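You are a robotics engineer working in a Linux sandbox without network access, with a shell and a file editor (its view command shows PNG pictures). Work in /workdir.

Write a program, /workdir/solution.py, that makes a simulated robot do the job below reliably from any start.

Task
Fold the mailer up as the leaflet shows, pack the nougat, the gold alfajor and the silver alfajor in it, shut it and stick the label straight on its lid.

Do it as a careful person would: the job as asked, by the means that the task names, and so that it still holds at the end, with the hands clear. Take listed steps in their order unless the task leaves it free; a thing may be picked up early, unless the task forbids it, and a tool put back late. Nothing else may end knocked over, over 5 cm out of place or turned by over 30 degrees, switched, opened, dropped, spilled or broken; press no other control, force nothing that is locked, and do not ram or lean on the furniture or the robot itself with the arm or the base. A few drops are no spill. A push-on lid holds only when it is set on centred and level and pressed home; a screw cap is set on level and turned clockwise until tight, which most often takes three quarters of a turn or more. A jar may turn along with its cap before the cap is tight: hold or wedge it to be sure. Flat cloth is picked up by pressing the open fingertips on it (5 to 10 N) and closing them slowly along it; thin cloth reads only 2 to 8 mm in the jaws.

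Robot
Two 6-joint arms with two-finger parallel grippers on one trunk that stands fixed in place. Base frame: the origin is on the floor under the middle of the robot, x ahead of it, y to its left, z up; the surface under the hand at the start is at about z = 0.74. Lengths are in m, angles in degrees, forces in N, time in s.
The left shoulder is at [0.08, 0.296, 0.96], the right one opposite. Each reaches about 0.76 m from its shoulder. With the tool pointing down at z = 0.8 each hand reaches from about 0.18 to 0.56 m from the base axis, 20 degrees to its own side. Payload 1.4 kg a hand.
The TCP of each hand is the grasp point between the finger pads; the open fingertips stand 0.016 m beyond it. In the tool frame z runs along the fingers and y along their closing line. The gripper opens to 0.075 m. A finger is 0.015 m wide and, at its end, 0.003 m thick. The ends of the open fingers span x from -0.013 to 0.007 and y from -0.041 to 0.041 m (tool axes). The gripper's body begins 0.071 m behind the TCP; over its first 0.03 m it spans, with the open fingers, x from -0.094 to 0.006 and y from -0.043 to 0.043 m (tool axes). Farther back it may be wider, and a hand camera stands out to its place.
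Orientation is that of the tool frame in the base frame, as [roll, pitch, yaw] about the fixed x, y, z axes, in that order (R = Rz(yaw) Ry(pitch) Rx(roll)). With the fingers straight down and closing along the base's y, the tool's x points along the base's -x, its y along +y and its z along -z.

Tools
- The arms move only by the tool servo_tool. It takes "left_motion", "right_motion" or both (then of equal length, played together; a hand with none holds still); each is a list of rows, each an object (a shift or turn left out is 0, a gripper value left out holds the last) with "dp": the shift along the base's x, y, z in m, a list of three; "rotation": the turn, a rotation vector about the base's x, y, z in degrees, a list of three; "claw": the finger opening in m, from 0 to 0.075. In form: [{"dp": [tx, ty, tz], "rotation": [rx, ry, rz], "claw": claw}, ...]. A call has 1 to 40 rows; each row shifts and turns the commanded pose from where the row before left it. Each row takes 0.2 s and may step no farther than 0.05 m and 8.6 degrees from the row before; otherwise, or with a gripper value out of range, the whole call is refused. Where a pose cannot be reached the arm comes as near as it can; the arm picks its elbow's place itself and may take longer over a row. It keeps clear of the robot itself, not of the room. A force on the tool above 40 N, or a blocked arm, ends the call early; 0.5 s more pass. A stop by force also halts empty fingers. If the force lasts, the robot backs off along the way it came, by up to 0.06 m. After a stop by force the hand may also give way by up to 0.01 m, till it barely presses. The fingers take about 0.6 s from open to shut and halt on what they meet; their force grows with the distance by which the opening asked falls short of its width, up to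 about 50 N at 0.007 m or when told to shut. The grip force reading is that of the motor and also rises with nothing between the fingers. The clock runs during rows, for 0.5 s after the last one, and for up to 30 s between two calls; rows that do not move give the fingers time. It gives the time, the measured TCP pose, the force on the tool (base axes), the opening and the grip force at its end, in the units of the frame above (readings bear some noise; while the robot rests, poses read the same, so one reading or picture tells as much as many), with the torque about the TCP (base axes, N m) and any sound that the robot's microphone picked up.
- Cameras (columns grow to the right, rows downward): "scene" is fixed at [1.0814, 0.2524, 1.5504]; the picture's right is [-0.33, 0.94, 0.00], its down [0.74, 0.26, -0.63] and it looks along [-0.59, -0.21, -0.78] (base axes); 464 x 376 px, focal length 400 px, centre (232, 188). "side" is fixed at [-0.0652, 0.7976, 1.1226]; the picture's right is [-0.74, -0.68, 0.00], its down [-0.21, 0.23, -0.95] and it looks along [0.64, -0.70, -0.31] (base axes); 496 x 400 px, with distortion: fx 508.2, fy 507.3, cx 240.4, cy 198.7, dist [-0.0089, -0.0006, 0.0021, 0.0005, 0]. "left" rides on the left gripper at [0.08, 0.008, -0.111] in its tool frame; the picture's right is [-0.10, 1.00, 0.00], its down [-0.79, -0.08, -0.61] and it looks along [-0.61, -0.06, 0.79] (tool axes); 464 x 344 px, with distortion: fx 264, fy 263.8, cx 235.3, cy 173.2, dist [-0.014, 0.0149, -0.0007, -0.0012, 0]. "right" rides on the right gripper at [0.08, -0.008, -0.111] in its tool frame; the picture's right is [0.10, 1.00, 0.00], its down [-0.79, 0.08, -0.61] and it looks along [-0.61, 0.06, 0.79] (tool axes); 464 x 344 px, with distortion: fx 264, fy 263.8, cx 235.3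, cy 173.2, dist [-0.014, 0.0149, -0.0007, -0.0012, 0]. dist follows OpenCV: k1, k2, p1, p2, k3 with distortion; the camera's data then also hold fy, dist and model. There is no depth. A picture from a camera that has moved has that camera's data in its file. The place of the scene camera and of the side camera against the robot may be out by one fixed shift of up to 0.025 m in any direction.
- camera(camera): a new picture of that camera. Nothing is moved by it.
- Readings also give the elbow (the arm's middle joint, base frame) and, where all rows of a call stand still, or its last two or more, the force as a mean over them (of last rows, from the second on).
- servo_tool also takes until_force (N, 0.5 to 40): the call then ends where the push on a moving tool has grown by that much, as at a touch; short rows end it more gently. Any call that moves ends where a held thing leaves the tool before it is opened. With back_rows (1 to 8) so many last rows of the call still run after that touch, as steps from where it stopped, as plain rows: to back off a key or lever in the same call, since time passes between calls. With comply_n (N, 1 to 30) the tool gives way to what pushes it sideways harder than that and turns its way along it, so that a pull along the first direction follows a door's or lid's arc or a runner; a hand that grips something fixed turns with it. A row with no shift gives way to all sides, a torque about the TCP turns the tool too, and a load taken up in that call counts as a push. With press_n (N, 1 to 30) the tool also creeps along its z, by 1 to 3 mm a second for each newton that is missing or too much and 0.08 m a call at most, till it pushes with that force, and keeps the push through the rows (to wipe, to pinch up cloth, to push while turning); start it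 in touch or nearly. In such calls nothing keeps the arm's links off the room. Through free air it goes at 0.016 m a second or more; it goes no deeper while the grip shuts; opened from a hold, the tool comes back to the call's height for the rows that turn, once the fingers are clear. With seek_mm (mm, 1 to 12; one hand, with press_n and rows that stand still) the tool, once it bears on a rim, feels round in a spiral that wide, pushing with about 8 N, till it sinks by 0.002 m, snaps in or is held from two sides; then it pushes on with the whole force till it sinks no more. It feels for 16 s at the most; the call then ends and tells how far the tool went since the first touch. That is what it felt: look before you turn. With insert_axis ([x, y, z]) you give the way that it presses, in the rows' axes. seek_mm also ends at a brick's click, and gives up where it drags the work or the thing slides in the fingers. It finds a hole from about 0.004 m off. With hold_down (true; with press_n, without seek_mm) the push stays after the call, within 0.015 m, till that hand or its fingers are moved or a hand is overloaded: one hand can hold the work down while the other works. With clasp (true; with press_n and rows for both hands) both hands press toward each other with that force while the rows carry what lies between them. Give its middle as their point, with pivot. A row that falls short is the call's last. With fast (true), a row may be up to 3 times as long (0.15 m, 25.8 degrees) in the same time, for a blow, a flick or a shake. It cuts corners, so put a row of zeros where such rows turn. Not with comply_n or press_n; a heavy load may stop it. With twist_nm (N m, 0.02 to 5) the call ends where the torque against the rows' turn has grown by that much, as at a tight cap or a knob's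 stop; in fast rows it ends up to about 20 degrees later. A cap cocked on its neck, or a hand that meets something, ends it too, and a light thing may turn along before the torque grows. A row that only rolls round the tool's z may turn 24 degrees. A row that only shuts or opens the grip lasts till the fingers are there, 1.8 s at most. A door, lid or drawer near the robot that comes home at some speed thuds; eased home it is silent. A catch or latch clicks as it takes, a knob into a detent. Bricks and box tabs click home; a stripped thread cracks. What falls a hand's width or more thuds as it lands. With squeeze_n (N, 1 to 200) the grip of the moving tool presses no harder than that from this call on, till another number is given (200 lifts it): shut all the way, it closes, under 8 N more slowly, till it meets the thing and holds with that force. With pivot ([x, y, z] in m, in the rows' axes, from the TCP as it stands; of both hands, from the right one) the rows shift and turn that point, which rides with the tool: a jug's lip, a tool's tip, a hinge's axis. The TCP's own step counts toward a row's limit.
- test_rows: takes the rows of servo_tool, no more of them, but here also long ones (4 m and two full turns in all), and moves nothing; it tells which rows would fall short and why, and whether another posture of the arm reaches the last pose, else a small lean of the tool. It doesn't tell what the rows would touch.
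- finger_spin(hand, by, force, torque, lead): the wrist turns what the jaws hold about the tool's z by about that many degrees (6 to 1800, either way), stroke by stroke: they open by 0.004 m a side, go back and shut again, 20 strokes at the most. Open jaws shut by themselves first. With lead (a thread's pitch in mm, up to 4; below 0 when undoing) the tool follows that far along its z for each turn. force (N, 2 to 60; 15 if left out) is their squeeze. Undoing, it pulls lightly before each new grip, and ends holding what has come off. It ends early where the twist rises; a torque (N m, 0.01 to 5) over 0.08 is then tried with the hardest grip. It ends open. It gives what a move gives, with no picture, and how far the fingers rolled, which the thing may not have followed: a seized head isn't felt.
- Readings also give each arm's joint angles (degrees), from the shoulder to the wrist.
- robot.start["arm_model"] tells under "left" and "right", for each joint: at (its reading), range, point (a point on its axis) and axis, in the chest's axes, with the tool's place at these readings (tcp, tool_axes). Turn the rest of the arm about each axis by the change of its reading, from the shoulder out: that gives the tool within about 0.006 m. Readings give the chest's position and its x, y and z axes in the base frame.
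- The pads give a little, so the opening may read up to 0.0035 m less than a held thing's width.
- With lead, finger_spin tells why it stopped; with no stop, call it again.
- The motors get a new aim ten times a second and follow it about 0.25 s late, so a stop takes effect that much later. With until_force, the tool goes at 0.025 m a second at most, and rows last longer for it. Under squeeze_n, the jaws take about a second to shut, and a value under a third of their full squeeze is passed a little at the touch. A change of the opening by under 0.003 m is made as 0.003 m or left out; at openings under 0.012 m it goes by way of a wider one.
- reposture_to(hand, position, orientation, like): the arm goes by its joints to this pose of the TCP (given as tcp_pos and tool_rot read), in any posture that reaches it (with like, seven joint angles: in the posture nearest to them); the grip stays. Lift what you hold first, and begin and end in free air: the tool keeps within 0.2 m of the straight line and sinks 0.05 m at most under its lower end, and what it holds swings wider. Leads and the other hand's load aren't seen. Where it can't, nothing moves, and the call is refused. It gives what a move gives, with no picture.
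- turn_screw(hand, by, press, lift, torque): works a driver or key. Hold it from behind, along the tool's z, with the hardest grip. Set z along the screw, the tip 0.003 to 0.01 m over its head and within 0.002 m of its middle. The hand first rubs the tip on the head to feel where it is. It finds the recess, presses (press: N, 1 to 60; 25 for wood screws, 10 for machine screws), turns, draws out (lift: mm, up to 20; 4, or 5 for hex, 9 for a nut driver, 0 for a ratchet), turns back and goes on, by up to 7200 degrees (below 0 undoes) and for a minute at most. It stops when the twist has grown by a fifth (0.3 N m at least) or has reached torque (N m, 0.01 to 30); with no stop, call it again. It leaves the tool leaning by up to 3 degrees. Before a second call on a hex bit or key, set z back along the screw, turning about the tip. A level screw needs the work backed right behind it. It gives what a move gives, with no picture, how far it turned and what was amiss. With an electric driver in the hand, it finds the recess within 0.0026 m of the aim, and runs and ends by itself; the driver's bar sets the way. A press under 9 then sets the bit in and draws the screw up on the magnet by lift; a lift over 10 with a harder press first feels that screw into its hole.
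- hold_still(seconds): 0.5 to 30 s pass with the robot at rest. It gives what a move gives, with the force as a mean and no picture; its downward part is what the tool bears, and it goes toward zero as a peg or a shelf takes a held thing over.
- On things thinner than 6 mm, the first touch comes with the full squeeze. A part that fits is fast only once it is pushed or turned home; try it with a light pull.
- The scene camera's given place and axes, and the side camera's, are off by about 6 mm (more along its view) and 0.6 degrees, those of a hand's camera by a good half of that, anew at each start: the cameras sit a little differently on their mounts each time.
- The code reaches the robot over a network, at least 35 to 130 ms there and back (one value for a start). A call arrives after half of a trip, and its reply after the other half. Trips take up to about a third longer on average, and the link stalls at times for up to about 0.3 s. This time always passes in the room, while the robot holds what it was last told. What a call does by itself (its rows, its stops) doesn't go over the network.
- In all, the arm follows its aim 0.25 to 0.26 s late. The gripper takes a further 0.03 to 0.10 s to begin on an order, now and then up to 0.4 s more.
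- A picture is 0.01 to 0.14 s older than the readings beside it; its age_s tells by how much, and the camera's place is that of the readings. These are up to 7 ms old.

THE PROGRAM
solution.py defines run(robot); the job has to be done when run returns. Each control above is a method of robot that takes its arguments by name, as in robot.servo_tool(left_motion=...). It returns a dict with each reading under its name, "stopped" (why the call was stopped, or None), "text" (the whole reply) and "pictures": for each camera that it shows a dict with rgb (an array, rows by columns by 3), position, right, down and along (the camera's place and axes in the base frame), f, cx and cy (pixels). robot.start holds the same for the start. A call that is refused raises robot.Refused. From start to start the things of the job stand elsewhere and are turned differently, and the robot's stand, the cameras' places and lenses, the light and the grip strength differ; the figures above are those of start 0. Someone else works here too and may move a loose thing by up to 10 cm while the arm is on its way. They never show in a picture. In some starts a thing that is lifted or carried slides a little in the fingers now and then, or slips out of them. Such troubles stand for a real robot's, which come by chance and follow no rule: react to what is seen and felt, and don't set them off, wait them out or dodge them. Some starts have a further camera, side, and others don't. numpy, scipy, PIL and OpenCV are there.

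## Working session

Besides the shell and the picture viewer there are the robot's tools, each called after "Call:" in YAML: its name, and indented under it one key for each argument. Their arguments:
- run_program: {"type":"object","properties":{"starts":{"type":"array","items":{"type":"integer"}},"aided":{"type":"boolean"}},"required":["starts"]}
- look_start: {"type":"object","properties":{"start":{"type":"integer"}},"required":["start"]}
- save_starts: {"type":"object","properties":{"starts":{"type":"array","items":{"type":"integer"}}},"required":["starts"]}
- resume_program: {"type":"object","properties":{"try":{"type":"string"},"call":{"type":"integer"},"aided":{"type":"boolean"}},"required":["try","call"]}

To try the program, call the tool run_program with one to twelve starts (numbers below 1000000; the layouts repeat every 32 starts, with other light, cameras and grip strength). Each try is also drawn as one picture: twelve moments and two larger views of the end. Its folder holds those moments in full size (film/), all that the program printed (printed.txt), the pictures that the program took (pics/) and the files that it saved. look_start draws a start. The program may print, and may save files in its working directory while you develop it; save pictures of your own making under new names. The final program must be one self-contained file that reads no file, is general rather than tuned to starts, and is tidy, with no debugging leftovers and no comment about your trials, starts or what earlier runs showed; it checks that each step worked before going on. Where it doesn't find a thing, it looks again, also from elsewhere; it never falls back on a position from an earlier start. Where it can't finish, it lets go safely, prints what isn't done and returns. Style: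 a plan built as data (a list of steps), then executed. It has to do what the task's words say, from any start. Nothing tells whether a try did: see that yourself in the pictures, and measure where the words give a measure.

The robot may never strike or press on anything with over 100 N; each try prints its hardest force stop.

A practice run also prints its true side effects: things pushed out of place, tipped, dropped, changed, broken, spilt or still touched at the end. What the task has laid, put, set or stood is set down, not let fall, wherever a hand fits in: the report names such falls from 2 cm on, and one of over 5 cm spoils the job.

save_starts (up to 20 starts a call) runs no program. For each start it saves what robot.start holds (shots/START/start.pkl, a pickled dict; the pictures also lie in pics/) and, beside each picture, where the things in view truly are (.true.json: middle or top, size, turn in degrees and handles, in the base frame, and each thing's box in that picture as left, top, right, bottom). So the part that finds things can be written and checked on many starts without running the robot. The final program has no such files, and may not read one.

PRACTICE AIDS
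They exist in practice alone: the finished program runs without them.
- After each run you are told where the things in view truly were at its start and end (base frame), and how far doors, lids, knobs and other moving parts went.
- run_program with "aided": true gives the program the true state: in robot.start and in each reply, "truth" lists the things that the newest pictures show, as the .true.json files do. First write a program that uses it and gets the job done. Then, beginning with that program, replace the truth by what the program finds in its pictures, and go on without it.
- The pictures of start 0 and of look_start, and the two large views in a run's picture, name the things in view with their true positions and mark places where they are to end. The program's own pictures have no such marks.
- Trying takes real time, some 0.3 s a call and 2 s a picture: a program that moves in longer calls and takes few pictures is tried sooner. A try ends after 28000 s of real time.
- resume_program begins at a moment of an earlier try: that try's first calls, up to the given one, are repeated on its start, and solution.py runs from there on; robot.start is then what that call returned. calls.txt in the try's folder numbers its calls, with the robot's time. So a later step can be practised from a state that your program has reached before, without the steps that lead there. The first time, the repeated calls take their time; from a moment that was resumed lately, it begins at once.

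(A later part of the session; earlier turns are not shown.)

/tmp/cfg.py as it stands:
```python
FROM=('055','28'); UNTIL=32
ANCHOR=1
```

Call:
resume_program:
  try: "055_start14"
  call: 424
  aided: true

```text
start 14: the program ran to its end; ended at 973 s after 50 calls; force stops 0; side effects: sb box right side is still touched; sb box right inner is still touched; picture: runs/056_start14/film.png
truly, at the start (base frame, m): mailer middle [0.456, 0.097, 0.741], turned -85.0 degrees; nougat middle [0.643, 0.29, 0.748], turned -30.0 degrees; mailer inside top [0.46, 0.097, 0.743], turned -85.0 degrees; gold alfajor middle [0.465, -0.243, 0.749], turned -52.0 degrees; silver alfajor middle [0.514, -0.333, 0.749], turned 104.0 degrees; label middle [0.549, -0.16, 0.815], turned -93.0 degrees; mailer front wall middle [0.366, 0.089, 0.741], turned to -0.0 degrees (shut 90.0, open 0.0); mailer left front ear middle [0.358, 0.193, 0.741], turned to -0.0 degrees (shut 90.0, open 0.0); mailer right inner wall middle [0.473, -0.102, 0.741], turned to 0.0 degrees (shut 90.0, open 0.0); mailer left outer wall middle [0.445, 0.216, 0.741], turned to -0.0 degrees (shut 90.0, open 0.0); mailer right front ear middle [0.376, -0.015, 0.741], turned to -0.0 degrees (shut 90.0, open 0.0); mailer right wall top middle [0.469, -0.063, 0.741], turned to 0.0 degrees (shut 90.0, open 0.0); mailer left wall top middle [0.442, 0.256, 0.741], turned to 0.0 degrees (shut 90.0, open 0.0); mailer right outer wall middle [0.466, -0.023, 0.741], turned to -0.0 degrees (shut 90.0, open 0.0); mailer left inner wall middle [0.439, 0.295, 0.741], turned to 0.0 degrees (shut 90.0, open 0.0); label feeder middle [0.59, -0.163, 0.777], turned -93.0 degrees
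truly, at the end (base frame, m): mailer middle [0.401, 0.003, 0.742], turned -90.0 degrees; nougat middle [0.403, -0.041, 0.751], turned -4.0 degrees; mailer inside top [0.405, 0.003, 0.744], turned -90.0 degrees; gold alfajor middle [0.395, 0.02, 0.753], turned -85.0 degrees; silver alfajor middle [0.398, 0.02, 0.771], turned 94.0 degrees; label middle [0.549, -0.16, 0.815], turned -93.0 degrees; mailer right front ear middle [0.37, -0.078, 0.777], turned to 89.5 degrees (shut 90.0, open 0.0); mailer right inner wall middle [0.401, -0.075, 0.778], turned to 89.7 degrees (shut 90.0, open 0.0); mailer right outer wall middle [0.401, -0.081, 0.778], turned to 89.7 degrees (shut 90.0, open 0.0); mailer right wall top middle [0.401, -0.078, 0.814], turned to 90.7 degrees (shut 90.0, open 0.0); mailer front wall middle [0.346, 0.002, 0.778], turned to 89.6 degrees (shut 90.0, open 0.0); mailer tuck flap middle [0.456, 0.001, 0.953], turned to 0.7 degrees (shut 90.0, open 0.0); mailer right lid wing middle [0.455, -0.097, 0.866], turned to 0.3 degrees (shut 90.0, open 0.0); mailer back wall middle [0.455, 0.002, 0.779], turned to 90.1 degrees (shut 90.0, open 0.0); mailer lid middle [0.455, 0.002, 0.868], turned to -1.1 degrees (shut 90.0, open 0.0); mailer left lid wing middle [0.455, 0.101, 0.868], turned to 0.7 degrees (shut 90.0, open 0.0)
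truly, parts that move: mailer front wall turns from 90 (shut) to 0 (open) degrees: -0 at the start, -0 to 89.6 on the way, 89.6 at the end; mailer left front ear turns from 90 (shut) to 0 (open) degrees: -0 at the start, -0 to -0 on the way, -0 at the end; mailer right inner wall turns from 90 (shut) to 0 (open) degrees: 0 at the start, 0 to 90.4 on the way, 89.7 at the end; mailer left outer wall turns from 90 (shut) to 0 (open) degrees: -0 at the start, -0 to 89.6 on the way, 89.6 at the end; mailer right front ear turns from 90 (shut) to 0 (open) degrees: -0 at the start, -0 to 89.5 on the way, 89.5 at the end; mailer right wall top turns from 90 (shut) to 0 (open) degrees: 0 at the start, 0 to 90.7 on the way, 90.7 at the end; mailer left wall top turns from 90 (shut) to 0 (open) degrees: 0 at the start, 0 to 90.2 on the way, 90 at the end; mailer right outer wall turns from 90 (shut) to 0 (open) degrees: -0 at the start, -0 to 89.8 on the way, 89.7 at the end
PLAN Keep  ['right'] cost 0.71 worst 0.39 1 u=-0.01 pitch=39.3 call 425
  look [(38, 41), (219, 250), (67, 92)] err 0.8 -2.3 -0.7
  around  r off[-2 0 -1] F[ 0.8 0.2 -0.7]  M[0.397, 0.004, 0.741] 1
  keep    r off[-3 1 -2] F[ 0.3 -0.4 -10.1]  M[0.397, 0.003, 0.741] 1
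== saved 29 call 432 sim 878 real 105 {'reposture_to': [1, 0, 0, 870], 'servo_tool': [4, 6, 0, 8], 'camera': [3, 2, 3, 0]}
PLAN Flap  ['left'] cost 3.39 worst 0.66 1 v=0.03 heading=35 pitch=5 roll=-35 call 432
  look [(294, 316), (86, 119), (43, 117)] err -1.7 -1.1 -0.4
  near    l off[-3 0 -1] F[ 0.3 0.2 -0.2] Llidw1 M[0.397, 0.003, 0.741] 1
  press   l off[4 1 1] F[-0.1 -0.3 -3.7] Llidw1 lid-2 M[0.397, 0.003, 0.741] 1
  fold    l off[20 1 10] F[-0.1 -1.1 -2.1] Llidw1 lid-1 flap-1 M[0.399, 0.003, 0.742] 0
  dwell   l off[20 1 9] F[ 0.1 -1.1 -2.1] Llidw1 lid-1 flap-1 M[0.399, 0.003, 0.742] 0
  ease    l off[-1 2 0] F[ 0.7 -1. -1. ] Llidw1 lid-1 flap-1 M[0.399, 0.003, 0.742] 0
  look [(253, 272), (113, 187), (56, 118)] err -1.3 -1.8 -0.4
PLAN Flap  ['left'] cost 3.12 worst 0.63 1 v=0.03 heading=35 pitch=5 roll=-35 call 446
  look [(292, 318), (89, 120), (44, 116)] err -2.0 -2.5 -0.0 Lt 86/90
  near    l off[-2 1 1] F[ 0.7 -0.8 -0.9] Llidw1 lid-1 flap-1 M[0.399, 0.003, 0.742] 0
  press   l off[-1 1 1] F[ 0.3 -0.5 -3.4] Llidw1 lid-2 flap-1 M[0.399, 0.003, 0.742] 0
  fold    l off[20 1 11] F[-0.1 -1.2 -2.1] Llidw1 lid-1 flap-1 M[0.4, 0.003, 0.742] 0
  dwell   l off[20 1 11] F[ 0.1 -1.3 -2.3] Llidw1 lid-1 flap-1 M[0.4, 0.003, 0.742] 0
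  ease    l off[-2 1 1] F[ 0.7 -1. -1.1] lid-1 flap-1 M[0.4, 0.003, 0.742] 0
  look [(264, 280), (119, 188), (44, 116)] err -0.7 -2.0 -0.8 lid 1/-1 flap -5/-1 Lt 85/?
PLAN Flap  ['left'] cost 2.66 worst 0.58 1 v=0.03 heading=35 pitch=5 roll=-35 call 460
  look [(307, 332), (104, 127), (40, 117)] err -1.2 -2.3 -0.8 lid 4/-1 flap -6/-1 Lt 85/90
  near    l off[-4 2 -3] F[ 0.6 -0.6 -0.1] Llidw1 lid-1 flap-1 M[0.4, 0.003, 0.742] 0
  press   l off[1 1 1] F[-0.1 -0.3 -2.5] Llidw1 lid-2 flap-1 M[0.401, 0.003, 0.742] 0
  fold    l off[6 4 1] F[ 1.3 -1.5 -2. ] Llidw1 lid-1 flap1 M[0.401, 0.003, 0.742] 0
  dwell   l off[8 4 2] F[ 1.3 -1.6 -2.2] Llidw1 lid-1 flap1 M[0.401, 0.003, 0.742] 0
  ease    l off[-2 2 0] F[ 0.7 -1.1 -1.3] Llidw1 lid-1 flap1 M[0.401, 0.003, 0.742] 0
  look [(277, 294), (123, 184), (45, 118)] err -2.1 -2.4 -0.4 f 86/90 b 86/90 lid 6/-1 flap -6/1 Lt 84/?
UNFINISHED 29 not done
```

```bash
cd /workdir; cut -c1-200 $(ls -d runs/0*/ | tail -1)printed.txt | head -24
```

```text
PLAN Keep  ['right'] cost 0.71 worst 0.39 1 u=-0.01 pitch=39.3 call 425
  look [(38, 41), (219, 250), (67, 92)] err 0.8 -2.3 -0.7
  around  r off[-2 0 -1] F[ 0.8 0.2 -0.7]  M[0.397, 0.004, 0.741] 1
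  keep    r off[-3 1 -2] F[ 0.3 -0.4 -10.1]  M[0.397, 0.003, 0.741] 1
== saved 29 call 432 sim 878 real 105 {'reposture_to': [1, 0, 0, 870], 'servo_tool': [4, 6, 0, 8], 'camera': [3, 2, 3, 0]}
PLAN Flap  ['left'] cost 3.39 worst 0.66 1 v=0.03 heading=35 pitch=5 roll=-35 call 432
  look [(294, 316), (86, 119), (43, 117)] err -1.7 -1.1 -0.4
  near    l off[-3 0 -1] F[ 0.3 0.2 -0.2] Llidw1 M[0.397, 0.003, 0.741] 1
  press   l off[4 1 1] F[-0.1 -0.3 -3.7] Llidw1 lid-2 M[0.397, 0.003, 0.741] 1
  fold    l off[20 1 10] F[-0.1 -1.1 -2.1] Llidw1 lid-1 flap-1 M[0.399, 0.003, 0.742] 0
  dwell   l off[20 1 9] F[ 0.1 -1.1 -2.1] Llidw1 lid-1 flap-1 M[0.399, 0.003, 0.742] 0
  ease    l off[-1 2 0] F[ 0.7 -1. -1. ] Llidw1 lid-1 flap-1 M[0.399, 0.003, 0.742] 0
  look [(253, 272), (113, 187), (56, 118)] err -1.3 -1.8 -0.4
PLAN Flap  ['left'] cost 3.12 worst 0.63 1 v=0.03 heading=35 pitch=5 roll=-35 call 446
  look [(292, 318), (89, 120), (44, 116)] err -2.0 -2.5 -0.0 Lt 86/90
  near    l off[-2 1 1] F[ 0.7 -0.8 -0.9] Llidw1 lid-1 flap-1 M[0.399, 0.003, 0.742] 0
  press   l off[-1 1 1] F[ 0.3 -0.5 -3.4] Llidw1 lid-2 flap-1 M[0.399, 0.003, 0.742] 0
  fold    l off[20 1 11] F[-0.1 -1.2 -2.1] Llidw1 lid-1 flap-1 M[0.4, 0.003, 0.742] 0
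  dwell   l off[20 1 11] F[ 0.1 -1.3 -2.3] Llidw1 lid-1 flap-1 M[0.4, 0.003, 0.742] 0
  ease    l off[-2 1 1] F[ 0.7 -1. -1.1] lid-1 flap-1 M[0.4, 0.003, 0.742] 0
  look [(264, 280), (119, 188), (44, 116)] err -0.7 -2.0 -0.8 lid 1/-1 flap -5/-1 Lt 85/?
PLAN Flap  ['left'] cost 2.66 worst 0.58 1 v=0.03 heading=35 pitch=5 roll=-35 call 460
  look [(307, 332), (104, 127), (40, 117)] err -1.2 -2.3 -0.8 lid 4/-1 flap -6/-1 Lt 85/90
  near    l off[-4 2 -3] F[ 0.6 -0.6 -0.1] Llidw1 lid-1 flap-1 M[0.4, 0.003, 0.742] 0
```

```bash
cd /workdir; ls; wc -l src/*.py exp/*.py devhead.py; cat go.sh build.sh
```

```text
build.sh
dev.py
devhead.py
exp
go.sh
lay.py
mont.py
pics
runs
shots
solution.py
src
start0
up.py
v
   187 src/a_geom.py
   143 src/b_model.py
   314 src/c_vision.py
   298 src/d_robot.py
   100 src/e_calib.py
   184 src/f_plan.py
   113 src/g_job.py
   477 src/h_fold.py
   138 src/i_pack.py
   170 src/j_shut.py
    15 exp/arms.py
    26 exp/arms_a.py
    20 exp/arms_b.py
    21 exp/body.py
    53 exp/body2.py
    24 exp/body3.py
    11 exp/cal.py
    19 exp/cal1.py
    34 exp/cal2.py
    21 exp/col.py
    24 exp/drive.py
    13 exp/edge.py
     8 exp/find1.py
    17 exp/finger.py
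    43 exp/finger2.py
    23 exp/grip.py
    22 exp/ident.py
    21 exp/ident_a.py
    21 exp/ident_b.py
    30 exp/offline.py
   109 exp/old_crease.py
    65 exp/outline.py
    19 exp/p1.py
    23 exp/p10.py
    27 exp/p2.py
    40 exp/p3.py
    36 exp/p4.py
    10 exp/p5.py
    17 exp/p6.py
    29 exp/p7.py
    20 exp/p8.py
    24 exp/p9.py
    23 exp/r1.py
    14 exp/r2.py
    21 exp/r3.py
    12 exp/r4.py
    15 exp/r5.py
    17 exp/r6.py
    33 exp/r7.py
    21 exp/r8.py
    20 exp/r9.py
    44 exp/servo1.py
    16 exp/steps.py
    16 exp/top.py
   119 devhead.py
  3380 total
#!/bin/bash
# go.sh UNTIL [RUN STATE] : build the driver
cd /workdir
if [ -z "$2" ]; then echo "FROM=None; UNTIL=$1" > /tmp/cfg.py; else echo "FROM=('$2','$3'); UNTIL=$1" > /tmp/cfg.py; grep -H "== saved $3 " runs/$2_start*/printed.txt; fi
echo "$EXTRA" >> /tmp/cfg.py
./build.sh exp/steps.py /tmp/cfg.py exp/drive.py
#!/bin/bash
# build.sh exp/x.py : dev build
cd /workdir; cat src/*.py devhead.py "$@" > solution.py; python3 -c "import ast;ast.parse(open('solution.py').read())"
```

```bash
cd /workdir; cat src/a_geom.py src/b_model.py src/d_robot.py
```

```text
import copy
import math

import cv2
import numpy as np
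from scipy.optimize import least_squares
from scipy.spatial.transform import Rotation

# ---------------------------------------------------------------- geometry

EX, EY, EZ = np.eye(3)


def vec(*a):
    return np.array(a, float)


def unit(v):
    v = np.asarray(v, float)
    return v / max(np.linalg.norm(v), 1e-12)


def skew(v):
    return np.array([[0, -v[2], v[1]], [v[2], 0, -v[0]], [-v[1], v[0], 0]])


def rot_exp(v):
    """Rotation matrix of a rotation vector in radians."""
    angle = math.sqrt(v[0] * v[0] + v[1] * v[1] + v[2] * v[2])
    if angle < 1e-12:
        return np.eye(3)
    k = skew(v) / angle
    return np.eye(3) + math.sin(angle) * k + (1 - math.cos(angle)) * (k @ k)


def rot_log(r):
    return cv2.Rodrigues(np.ascontiguousarray(r))[0].ravel() if np.trace(r) < 2.99 else \
        0.5 * vec(r[2, 1] - r[1, 2], r[0, 2] - r[2, 0], r[1, 0] - r[0, 1])


def rot(axis, degrees):
    """Rotation about an axis, or an array of them for an array of angles."""
    k, angle = skew(unit(axis)), np.radians(degrees)[..., None, None]
    return np.eye(3) + np.sin(angle) * k + (1 - np.cos(angle)) * (k @ k)


def turned(r, v):
    return (r @ np.asarray(v, float)[..., None])[..., 0]


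def pose(p=(0, 0, 0), r=np.eye(3)):
    """A pose from a place and axes, or an array of poses from arrays of them."""
    p = np.asarray(p, float)
    t = np.zeros(np.broadcast_shapes(p.shape[:-1], r.shape[:-2]) + (4, 4))
    t[..., :3, :3], t[..., :3, 3], t[..., 3, 3] = r, p, 1
    return t


def inv(t):
    return pose(-t[:3, :3].T @ t[:3, 3], t[:3, :3].T)


def apply(t, points):
    return np.asarray(points, float) @ t[:3, :3].T + t[:3, 3]


def turn_about(point, axis, degrees):
    r = rot(axis, degrees)
    return pose(point - turned(r, point), r)


def gap(a, b):
    """Shift and rotation vector that lead from pose a to pose b."""
    return np.r_[b[:3, 3] - a[:3, 3], rot_log(b[:3, :3] @ a[:3, :3].T)]


def nudge(t, d):
    return pose(t[:3, 3] + d[:3], rot_exp(d[3:]) @ t[:3, :3])


def yaw_of(t):
    return math.degrees(math.atan2(t[1, 0], t[0, 0]))


def wrap(degrees, period=360.0):
    return (degrees + period / 2) % period - period / 2


DOWN = np.diag([-1.0, 1.0, -1.0])


class Chain:
    """Kinematics of one arm, from the model that the robot gives; angles in radians."""

    JOINTS = [0, 1, 3, 4, 5, 6]

    def __init__(self, model, chest):
        self.at = np.radians(model["at"])[self.JOINTS]
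        self.low, self.high = np.radians(model["range"])[self.JOINTS].T
        self.points = np.array(model["point"])[self.JOINTS] + chest
        self.axes = np.array([unit(a) for a in np.array(model["axis"])[self.JOINTS]])
        u, _, vt = np.linalg.svd(np.array(model["tool_axes"]).T)
        self.tool = pose(np.array(model["tcp"]) + chest, u @ vt)
        wrist = self.points[5] + self.axes[5] * ((self.points[4] - self.points[5]) @ self.axes[5])
        self.wrist = apply(inv(self.tool), wrist)
        self.bones = np.linalg.norm(np.diff([*self.points[1:4], wrist], axis=0), axis=1)
        self.sense = np.where([1, 0, 0, 0, 1, 1], -self.axes[0, 2], 1)
        self.zero = np.zeros(6)
        self.zero = self.at - self.postures(self.tool)[0]

    def postures(self, tools):
        """Joint angles for an array of poses, with the places of shoulder, elbow and both wrist motors.
        Beyond the arm's reach the elbow's angle goes on falling."""
        x, y, z = np.moveaxis(tools[..., :3, :3], -1, 0)
        wrist = tools[..., :3, 3] + turned(tools[..., :3, :3], self.wrist)
        azimuth = np.arctan2(wrist[..., 1] - self.points[0, 1], wrist[..., 0] - self.points[0, 0])
        ahead = np.stack([np.cos(azimuth), np.sin(azimuth), 0 * azimuth], -1)
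        aside = np.cross(EZ, ahead)
        pitch = np.arctan2((z * ahead).sum(-1), -z[..., 2])
        along = ahead * np.sin(pitch)[..., None] - EZ * np.cos(pitch)[..., None]
        shoulder = self.points[0] * (1, 1, 0) + EZ * self.points[1, 2] + ahead * np.linalg.norm((self.points[1] - self.points[0])[:2])
        upper, fore, short = self.bones
        span = wrist - short * along - shoulder
        cosine = ((span ** 2).sum(-1) - upper ** 2 - fore ** 2) / (2 * upper * fore)
        bend = np.arccos(np.clip(cosine, -1, 1))
        rise = np.arctan2((span * ahead).sum(-1), span[..., 2]) - np.arctan2(fore * np.sin(bend), upper + fore * np.cos(bend))
        elbow = shoulder + upper * (ahead * np.sin(rise)[..., None] + EZ * np.cos(rise)[..., None])
        fifth = np.cross(along, aside)
        q = np.stack([-azimuth, rise, bend - 6 * np.maximum(cosine - 1, 0), np.pi - pitch - rise - bend,
                      np.arcsin(np.clip((z * aside).sum(-1), -1, 1)), np.arctan2(-(fifth * y).sum(-1), -(fifth * x).sum(-1))], -1)
        return q * self.sense + self.zero, np.stack([shoulder, elbow, shoulder + span, wrist + 0.075 * fifth], -2)

    def tools(self, q):
        """The tool's poses for an array of joint angles."""
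        out = self.tool
        for i in reversed(range(6)):
            out = turn_about(self.points[i], self.axes[i], np.degrees(q[..., i] - self.at[i])) @ out
        return out

    def frames(self, q):
        """Point and axis of each joint, and the tool's pose."""
        r, t = np.eye(3), np.zeros(3)
        points, axes = np.empty((6, 3)), np.empty((6, 3))
        for i in range(6):
            points[i], axes[i] = r @ self.points[i] + t, r @ self.axes[i]
            step = rot_exp(self.axes[i] * (q[i] - self.at[i]))
            t = t + r @ (self.points[i] - step @ self.points[i])
            r = r @ step
        return points, axes, pose(t, r) @ self.tool

    def forward(self, q):
        return self.frames(q)[2]

    def jacobian(self, q):
        points, axes, tool = self.frames(q)
        return np.vstack([np.cross(axes, tool[:3, 3] - points).T, axes.T]), tool

    def load(self, q):
        """The torque of the arm's own weight about each joint, in N m."""
        points, axes, tool = self.frames(q)
        centres = [(points[1] + points[2]) / 2, (points[2] + points[3]) / 2, points[4], points[5], apply(tool, (-0.04, 0, -0.1))]
        weights = 9.81 * vec(1.47, 0.98, 0.47, 0.4, 0.7)
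        torque = np.zeros(6)
        for j in range(1, 6):
            arm = weights[j - 1:] @ (centres[j - 1:] - points[j])
            torque[j] = arm[0] * axes[j, 1] - arm[1] * axes[j, 0]
        return torque

    def inverse(self, target, q, limits=(-np.inf, np.inf), rounds=40):
        """Joint angles nearest to the target pose, and what is left of the way in m."""
        weight = vec(1, 1, 1, 0.2, 0.2, 0.2)
        q = np.array(q, float)
        for _ in range(rounds):
            jac, tool = self.jacobian(q)
            error = gap(tool, target) * weight
            if np.linalg.norm(error) < 2e-5:
                break
            jac = jac * weight[:, None]
            step = np.linalg.solve(jac.T @ jac + 1e-4 * np.eye(6), jac.T @ error)
            pinned = (q + step < limits[0]) & (q <= limits[0]) | (q + step > limits[1]) & (q >= limits[1])
            if pinned.any():
                jac = jac * ~pinned
                step = np.linalg.solve(jac.T @ jac + 1e-4 * np.eye(6), jac.T @ error)
            q = np.clip(q + step / max(1.0, np.abs(step).max() / 0.4), *limits)
            if np.abs(step).max() < 1e-5:
                break
        return q, float(np.linalg.norm(error))


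# ---------------------------------------------------------------- the mailer's shape
# Its frame: origin in the middle of the base, x toward the lid, y to the left, z up.

CARD = 0.003
HALF_DEPTH, HALF_WIDTH, HEIGHT = 0.054, 0.0833, 0.0727
LID_HINGE, FLAP_HINGE = HALF_DEPTH + HEIGHT, 0.2311
SIDES = {"left": 1, "right": -1}


def blank_panels():
    """Each panel of the flat blank: parent, a point of its crease, the way it extends, outline."""

    def mirrored(half):
        return half + [(u, -v) for u, v in reversed(half) if v]

    slot = [(0.0175, 0.074), (0.0395, 0.074), (0.0395, 0.0785), (0.0175, 0.0785)]
    ear = [(0.0565, 0.080), (0.1245, 0.080), (0.1228, 0.105), (0.110, 0.1288), (0.061, 0.1288), (0.0572, 0.125)]
    inner = [(0.052, 0.1631), (0.0505, 0.2335), (0.038, 0.2335), (0.037, 0.2375), (0.020, 0.2375), (0.019, 0.2335)]
    wing = [(0.128, 0.0723), (0.226, 0.0723), (0.203, 0.135), (0.173, 0.135), (0.160, 0.126), (0.148, 0.114),
            (0.139, 0.102), (0.133, 0.090)]
    panels = {
        "base": (None, (0, 0), (1, 0), mirrored([(-HALF_DEPTH, HALF_WIDTH), (HALF_DEPTH, HALF_WIDTH)])),
        "front": ("base", (-HALF_DEPTH, 0), (-1, 0), mirrored(
            [(-0.1155, 0), (-0.1185, 0.0078), (-0.1264, 0.011), (-0.1264, 0.080), (-HALF_DEPTH, 0.080)])),
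        "back": ("base", (HALF_DEPTH, 0), (1, 0), mirrored([(HALF_DEPTH, 0.080), (LID_HINGE, 0.080)])),
        "lid": ("back", (LID_HINGE, 0), (1, 0), mirrored([(LID_HINGE, 0.0723), (FLAP_HINGE, 0.0723)])),
        "flap": ("lid", (FLAP_HINGE, 0), (1, 0), mirrored(
            [(FLAP_HINGE, 0.0665), (0.278, 0.0665), (0.288, 0.0638), (0.295, 0.0565), (0.2977, 0.0465)])),
    }
    holes = []
    for side, s in SIDES.items():
        parts = {
            "front ear": ("front", 0.080, [(-u, v) for u, v in ear]),
            "back ear": ("back", 0.080, ear),
            "outer": ("base", HALF_WIDTH, [(-0.0555, HALF_WIDTH), (0.0555, HALF_WIDTH), (0.0555, 0.1563), (-0.0555, 0.1563)]),
            "top": (side + " outer", 0.1563, [(-0.052, 0.1563), (0.052, 0.1563), (0.052, 0.1631), (-0.052, 0.1631)]),
            "inner": (side + " top", 0.1631, inner + [(-u, v) for u, v in reversed(inner)]),
            "wing": ("lid", 0.0723, wing),
        }
        for part, (parent, crease, outline) in parts.items():
            panels[side + " " + part] = (parent, (0, s * crease), (0, s), [(u, s * v) for u, v in outline])
        holes += [[(k * u, s * v) for u, v in slot] for k in (1, -1)]
    return panels, holes


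PANELS, SLOTS = blank_panels()
NAMES = list(PANELS)
INDEX = {name: i for i, name in enumerate(NAMES)}
PARENT = [INDEX.get(PANELS[n][0], -1) for n in NAMES]
OUTLINES = [np.array([corner + (0,) for corner in PANELS[n][3]], float) for n in NAMES]
CREASE_POINT = np.array([PANELS[n][1] + (0,) for n in NAMES], float)
CREASE_AXIS = np.array([np.cross(PANELS[n][2] + (0,), EZ) for n in NAMES])


def carried_by():
    """[i, j] tells whether folding crease j moves panel i."""
    table = np.zeros((len(NAMES), len(NAMES)), bool)
    for i in range(len(NAMES)):
        j = i
        while j > 0:
            table[i, j] = True
            j = PARENT[j]
    return table


CARRIED = carried_by()
MAP_ORIGIN, MAP_STEP = vec(-0.135, -0.245), 0.0005


def panel_map():
    """The flat blank as a raster of panel numbers, -1 beside it."""
    image = np.full((981, 881), 255, np.uint8)
    for value, outline in [(i, PANELS[n][3]) for i, n in enumerate(NAMES)] + [(255, s) for s in SLOTS]:
        cv2.fillPoly(image, [np.round((np.array(outline) - MAP_ORIGIN) / MAP_STEP * 8).astype(np.int32)], value, shift=3)
    return image.astype(np.int8)


PANEL_MAP = panel_map()


def outline_samples(step=0.004):
    """Points along every panel's outline: panel number, point and outward normal in the flat blank."""
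    owner, points, normals = [], [], []
    for i, outline, inward in [(i, PANELS[n][3], 1) for i, n in enumerate(NAMES)] + [(0, s, -1) for s in SLOTS]:
        corners = np.array(outline)
        following = np.roll(corners, -1, 0)
        sense = inward * np.sign(np.sum(corners[:, 0] * following[:, 1] - corners[:, 1] * following[:, 0]))
        for a, b in zip(corners, following):
            count = int(np.linalg.norm(b - a) / step)
            along = unit(b - a)
            for k in range(count):
                owner.append(i)
                points.append([*(a + (b - a) * (k + 0.5) / count), 0])
                normals.append([sense * along[1], -sense * along[0], 0])
    return np.array(owner), np.array(points), np.array(normals)


EDGE_OWNER, EDGE_POINT, EDGE_NORMAL = outline_samples()


class Mailer:
    """Where the mailer is and how far each crease is folded, in degrees."""

    def __init__(self, frame, angles=None):
        self.frame = frame
        self.angles = np.zeros(len(NAMES)) if angles is None else np.array(angles, float)

    def __getitem__(self, name):
        return self.angles[INDEX[name]]

    def folded(self, changes):
        other = Mailer(self.frame.copy(), self.angles)
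        for name, angle in changes.items():
            other.angles[INDEX[name]] = angle
        return other

    def moved(self, motion):
        return Mailer(motion @ self.frame, self.angles)

    def poses(self):
        """For each panel, the transform from the flat blank into the base frame."""
        out = [self.frame]
        for i in range(1, len(NAMES)):
            out.append(out[PARENT[i]] @ turn_about(CREASE_POINT[i], CREASE_AXIS[i], self.angles[i]))
        return np.array(out)

    def point(self, panel, u, v, w=0.0):
        return apply(self.poses()[INDEX[panel]], (u, v, w))


def cast(poses, eye, targets):
    """For rays from the eye through the targets: the first panel met (-1 for none) and how far along."""
    first, reach = np.full(len(targets), -1), np.full(len(targets), np.inf)
    for i, panel in enumerate(poses):
        origin = (eye - panel[:3, 3]) @ panel[:3, :3]
        rays = (targets - eye) @ panel[:3, :3]
        t = -origin[2] / np.where(np.abs(rays[:, 2]) < 1e-9, 1e-9, rays[:, 2])
        cell = np.clip(np.round((origin[:2] + t[:, None] * rays[:, :2] - MAP_ORIGIN) / MAP_STEP), 0, (880, 980)).astype(int)
        hit = (PANEL_MAP[cell[:, 1], cell[:, 0]] == i) & (t > 0) & (t < reach)
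        first[hit], reach[hit] = i, t[hit]
    return first, reach


# ---------------------------------------------------------------- the robot

TABLE = 0.74
TIP = 0.016
FRICTION = np.radians([0.41, 0.32, 0.48, 1.0, 0.92, 0.93])
FRICTION_PER_LOAD = np.radians([0, 0.14, 0.13, 0.14, 0, 0])
SCATTER = np.radians([0.12, 0.2, 0.3, 0.3, 0.15, 0.15])
BACKLASH = np.radians([0.13, 0.10, 0.06, 0.17, 0.12, 0.14])
STIFFNESS = vec(80, 80, 80, 10, 10, 10)
ROW_TIME = 0.2


class Unfinished(Exception):
    """A step could not be done."""


class Stop:
    """A point of a hand's path: its pose, its jaw opening, the force that it exerts at a spot of the tool,
    and what its fingers may touch. The pose may be an array of candidates."""

    def __init__(self, tool, claw=None, force=(0, 0, 0), touch=(), spot=(0, 0, TIP)):
        self.tool, self.claw, self.force, self.touch, self.spot = tool, claw, np.asarray(force, float), touch, spot

    def load(self):
        return np.r_[self.force, self.spot]

    def but(self, shift=(0, 0, 0), **changes):
        other = copy.copy(self)
        other.__dict__.update(changes)
        other.tool = pose(other.tool[..., :3, 3] + shift, other.tool[..., :3, :3])
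        return other

    def carried(self, motion):
        return self.but(tool=motion @ self.tool)

    def back(self, distance):
        """Drawn back along the fingers, without force."""
        return self.but(self.tool[..., :3, 2] * -np.asarray(distance)[..., None], force=np.zeros(3))


class Hand:
    """One arm: what its motors read, where it was told to be, and where its tool truly is."""

    def __init__(self, name, start):
        self.name, self.side = name, SIDES[name]
        self.chain = Chain(start["arm_model"][name], np.array(start["chest position"]))
        self.offset = np.zeros(6)
        self.lean = np.zeros(6)
        self.habit = np.tile([1.0, 0.0], (6, 1))
        self.habit_doubt = np.tile(np.diag([0.15, math.radians(0.25)]) ** 2, (6, 1, 1))
        self.calibrated, self.carries, self.grip = False, None, None
        self.read(start)
        self.aim = self.reading.copy()
        self.goal = self.tool()
        self.claw, self.load, self.touch = self.opening, np.zeros(6), ()
        self.mount = self.nominal_mount = inv(self.reading) @ View(start["pictures"][name]).given

    def read(self, reply):
        name = self.name
        turn = Rotation.from_euler("xyz", reply[name + "_tool_rot"], degrees=True).as_matrix()
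        self.reading = pose(reply[name + "_tcp_pos"], turn)
        self.motor = self.chain.inverse(self.reading, np.radians(reply[name + "_joint angles"])[Chain.JOINTS], rounds=3)[0]
        self.opening, self.squeeze = float(reply[name + "_grip_width"]), float(reply[name + "_grip_force"])
        self.wrench = np.r_[reply[name + "_contact_force"], reply[name + "_torque"]]

    def joints(self):
        return self.motor + self.offset - BACKLASH * self.lean

    def tool(self):
        return self.chain.forward(self.joints())

    def limits(self, spare=0.0):
        low = self.chain.low + self.offset + 0.035
        low[2] = max(low[2], math.radians(21))
        return low + spare, self.chain.high + self.offset - 0.035 - spare

    def solve(self, target, seed=None, spare=0.0):
        """True joint angles for a pose, and by how much it is missed; spare keeps them off their limits."""
        limits = self.limits(spare)
        return self.chain.inverse(target, np.clip(self.chain.postures(target)[0], *limits) if seed is None else seed, limits)

    def band(self, q):
        return FRICTION + FRICTION_PER_LOAD * np.abs(self.chain.load(q))

    def lead(self, q, lean):
        """How far a command has to be ahead of the motors to keep them going that way."""
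        return self.habit[:, 0] * self.band(q) * lean + self.habit[:, 1]

    def asked(self):
        return self.chain.inverse(self.aim, self.motor)[0]

    def learn(self, moved):
        """Adapts the friction's size and bias to how far the joints trail after a move through free air."""
        miss = self.asked() - self.motor - self.lead(self.motor, self.lean)
        for j, band in enumerate(self.band(self.motor)):
            if moved[j] and abs(miss[j]) < 0.02:
                slope = vec(band * self.lean[j], 1)
                spread = self.habit_doubt[j] @ slope
                gain = spread / (slope @ spread + SCATTER[j] ** 2)
                self.habit[j] += gain * miss[j]
                self.habit_doubt[j] -= 0.9 * np.outer(gain, spread)

    def held(self):
        """The stop at which the hand was last told to stay."""
        return Stop(self.goal, self.claw, self.load[:3], self.touch, self.load[3:])

    def command(self, q, lean, load):
        """The pose to ask for, so that the joints rest at q when they come from the side of lean and exert the load."""
        jac, tool = self.chain.jacobian(q)
        torques = jac.T @ np.r_[load[:3], np.cross(tool[:3, :3] @ load[3:], load[:3])]
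        wanted = q - self.offset + BACKLASH * lean + self.lead(q, lean) + torques / STIFFNESS
        return self.chain.forward(np.clip(wanted, self.chain.low + 0.006, self.chain.high - 0.006))

    def push(self):
        """The force that the tool exerts, as far as the joints' lag shows it while they move."""
        torque = STIFFNESS * (self.asked() - self.motor - self.lead(self.motor, self.lean))
        weight = 1 / (STIFFNESS * SCATTER)
        return np.linalg.lstsq(self.chain.jacobian(self.motor)[0][:3].T * weight[:, None], torque * weight, rcond=None)[0]


def between(a, b, share):
    return nudge(a, gap(a, b) * share)


class Rig:
    """Moves the hands along paths of true tool poses and takes pictures whose poses are corrected."""

    def __init__(self, robot):
        self.robot = robot
        self.hands = {name: Hand(name, robot.start) for name in SIDES}
        self.left, self.right = self.hands["left"], self.hands["right"]
        self.fixed = [name for name in ("scene", "side") if name in robot.start["pictures"]]
        self.fixed_pose = {}
        self.card_green = {}
        self.reply, self.clicks = robot.start, 0

    def take(self, reply):
        self.reply = reply
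        self.clicks += sum(line.count("click") for line in reply["text"].split("\n") if line.startswith("heard"))
        for hand in self.hands.values():
            hand.read(reply)
        return reply

    def play(self, commands, claws=None, **options):
        """Sends commanded poses, one a row, as many for each hand. Tells whether all rows ran."""
        rows = {hand: [] for hand in commands}
        last = {hand: hand.aim for hand in commands}
        for k in range(len(next(iter(commands.values())))):
            steps = {hand: gap(last[hand], poses[k]) for hand, poses in commands.items()}
            parts = int(max(max(np.linalg.norm(d[:3]) / 0.048, np.linalg.norm(d[3:]) / 0.145) for d in steps.values())) + 1
            for hand, d in steps.items():
                for _ in range(parts):
                    row = {"dp": (d[:3] / parts).tolist(), "rotation": np.degrees(d[3:] / parts).tolist()}
                    if claws and hand in claws:
                        hand.claw = row["claw"] = float(np.clip(claws[hand][k], 0, 0.075))
                    rows[hand].append(row)
                last[hand] = commands[hand][k]
        count = len(next(iter(rows.values())))
        for first in range(0, count, 40):
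            motions = {hand.name + "_motion": part[first:first + 40] for hand, part in rows.items()}
            reply = self.take(self.robot.servo_tool(**motions, **options))
            if reply["stopped"] or "out of reach" in reply["text"]:
                trace("cut short", reply["stopped"], [line for line in reply["text"].split("\n") if "reach" in line])  #dev
                self.recover(commands)
                return False
        for hand in commands:
            hand.aim = last[hand]
        return True

    def anchor(self, hand):
        """Commands the pose where the hand is, so that its aim is known again."""
        hand.aim, hand.goal, hand.load = hand.reading.copy(), hand.tool(), np.zeros(6)
        turn = Rotation.from_matrix(hand.aim[:3, :3]).as_euler("xyz", degrees=True)
        try:
            self.take(self.robot.reposture_to(hand=hand.name, position=hand.aim[:3, 3].tolist(), orientation=turn.tolist()))
        except self.robot.Refused:
            trace("anchor refused")  #dev
            pass

    def recover(self, moved):
        """A call that ends early resets the aims of both hands. A hand that was only bearing down takes up its load again."""
        for hand in self.hands.values():
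            held = hand.held()
            self.anchor(hand)
            if hand not in moved and held.force.any():
                self.move({hand: held}, 0.05, jaws=False)

    def follow(self, tracks, rest=1, jaws=True, **options):
        """Runs tracks of rows (true joint angles, opening, load), leading each joint by its friction."""
        commands, claws = {}, {}
        for hand, track in tracks.items():
            track = track + track[-1:] * rest
            lean, before, commands[hand] = hand.lean.copy(), hand.joints(), []
            for q, _, load in track:
                moving = np.abs(q - before) > 0.002
                lean = np.where(moving, np.sign(q - before), lean)
                before = np.where(moving, q, before)
                commands[hand].append(hand.command(q, lean, load))
            claws[hand] = [claw for _, claw, _ in track]
            hand.lean, hand.goal, hand.load = lean, hand.chain.forward(track[-1][0]), track[-1][2]
        return self.play(commands, claws if jaws else None, **options)

    def move(self, paths, speed=0.12, free=False, **options):
        """Takes each hand through its stops: on straight lines, or by its joints where free."""
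        paths = {hand: path if isinstance(path, list) else [path] for hand, path in paths.items()}
        legs = max(len(path) for path in paths.values())
        tracks = {hand: [] for hand in paths}
        at = {}
        for hand in paths:
            begin = hand.held() if hand.load[:3].any() else Stop(hand.tool(), hand.claw)
            at[hand] = (begin, hand.solve(begin.tool, hand.joints())[0])
        for leg in range(legs):
            ends, count = {}, 1
            for hand, path in paths.items():
                (begin, q), end = at[hand], path[min(leg, len(path) - 1)]
                q_end, miss = hand.solve(end.tool, None if free else q)
                if miss > 0.002:  #dev
                    trace("miss", hand.name, round(miss, 4), np.degrees(q_end).round())  #dev
                ends[hand] = (end.but(claw=begin.claw if end.claw is None else end.claw), q_end)
                way = gap(begin.tool, end.tool)
                way = max(np.linalg.norm(way[:3]), 0.2 * np.linalg.norm(way[3:]), 0.2 * np.abs(q_end - q).max())
                count = max(count, math.ceil(way / (speed * ROW_TIME)), math.ceil(np.linalg.norm(end.force - begin.force) / 4))
            shares = np.arange(1, count + 1) / count
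            if leg == legs - 1 and speed > 0.05:
                shares = np.r_[shares[:-1], 1 - 0.45 / count, 1 - 0.12 / count, 1]
            for hand in paths:
                (begin, q), (end, q_end) = at[hand], ends[hand]
                for share in shares:
                    q = at[hand][1] + (q_end - at[hand][1]) * share if free else hand.solve(between(begin.tool, end.tool, share), q)[0]
                    tracks[hand].append((q, begin.claw + (end.claw - begin.claw) * share, begin.load() + (end.load() - begin.load()) * share))
                at[hand] = (end, q)
        for hand, path in paths.items():
            hand.touch = path[-1].touch
        done = self.follow(tracks, **options)
        if done and free:
            for hand, track in tracks.items():
                hand.learn(np.abs(track[-1][0] - track[-6:][0][0]) > 0.03)
        return done

    def insist(self, paths, speed, **options):
        """A move that is taken up again if it was cut short."""
        return self.move(paths, speed, **options) or self.move(paths, speed, **options)

    def grip(self, hand, opening, **options):
        """Moves the jaws alone."""
        self.play({hand: [hand.aim] * 3}, {hand: [opening] * 3}, **options)

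    def wait(self, seconds):
        self.take(self.robot.hold_still(seconds=seconds))

    def settle(self, hands, within=0.001, tries=3):
        """Corrects what friction has left between the hands and their goals."""
        for _ in range(tries):
            off = [h for h in hands if np.linalg.norm(gap(h.tool(), h.goal)[:3]) > within]
            if not off:
                return
            commands = {}
            for hand in off:
                error = hand.solve(hand.goal, hand.joints())[0] - hand.joints()
                wrong = np.abs(error) > 0.0015
                turning = wrong & (error * hand.lean <= 0)
                hand.lean = np.where(turning, np.sign(error), hand.lean)
                lead, needed = hand.asked() - hand.motor, hand.lead(hand.motor, hand.lean)
                lead = np.where(turning, needed + 2 * BACKLASH * hand.lean, np.where(wrong, (lead + needed) / 2, lead))
                wanted = np.clip(hand.motor + lead + error * wrong, hand.chain.low + 0.006, hand.chain.high - 0.006)
                commands[hand] = [hand.chain.forward(wanted)] * 2
            self.play(commands)

    def view(self, name, picture=None):
        """A picture from a camera, with its best known pose and the robot marked as hiding what it covers."""
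        view = View(picture or self.robot.camera(camera=name)["pictures"][name])
        own = self.hands.get(name)
        if own:
            view.motor, view.lean = own.motor.copy(), own.lean.copy()
            points, axes, tool = own.chain.frames(own.joints())
            camera = tool @ own.mount
            jac = np.vstack([np.cross(axes, camera[:3, 3] - points).T, axes.T])
            doubt = np.radians([0.12, 0.12, 0.15, 0.2, 0.2, 0.25] if own.calibrated else [1.5, 1.5, 1.5, 2, 2, 4])
            floor = [0.0005] * 3 + [0.001] * 3 if own.calibrated else [0.004] * 3 + [0.005] * 3
            view.expect(camera, jac @ np.diag(doubt ** 2) @ jac.T + np.diag(floor) ** 2)
        elif name in self.fixed_pose:
            view.expect(*self.fixed_pose[name])
        for hand in self.hands.values():
            points, _, tool = hand.chain.frames(hand.joints())
            exact = hand.calibrated and (own or name in self.fixed_pose)
            margin = 0.003 if exact and hand is own else 0.006 if exact or hand is own else 0.015
            for piece in gripper_pieces(hand.opening)[:-3 if hand is own else None]:
                view.hide(apply(tool, piece), margin)
            if hand is not own:
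                for a, b in ((1, 2), (2, 3), (3, 5), (4, 5)):
                    view.hide(np.array([points[a], points[b], points[b] + 1e-3]), 0.045)
        if name not in self.card_green and card_colour(view) is not None:
            self.card_green[name] = card_colour(view)
        view.card_green = self.card_green.get(name, view.card_green)
        view.name = name
        return view
```

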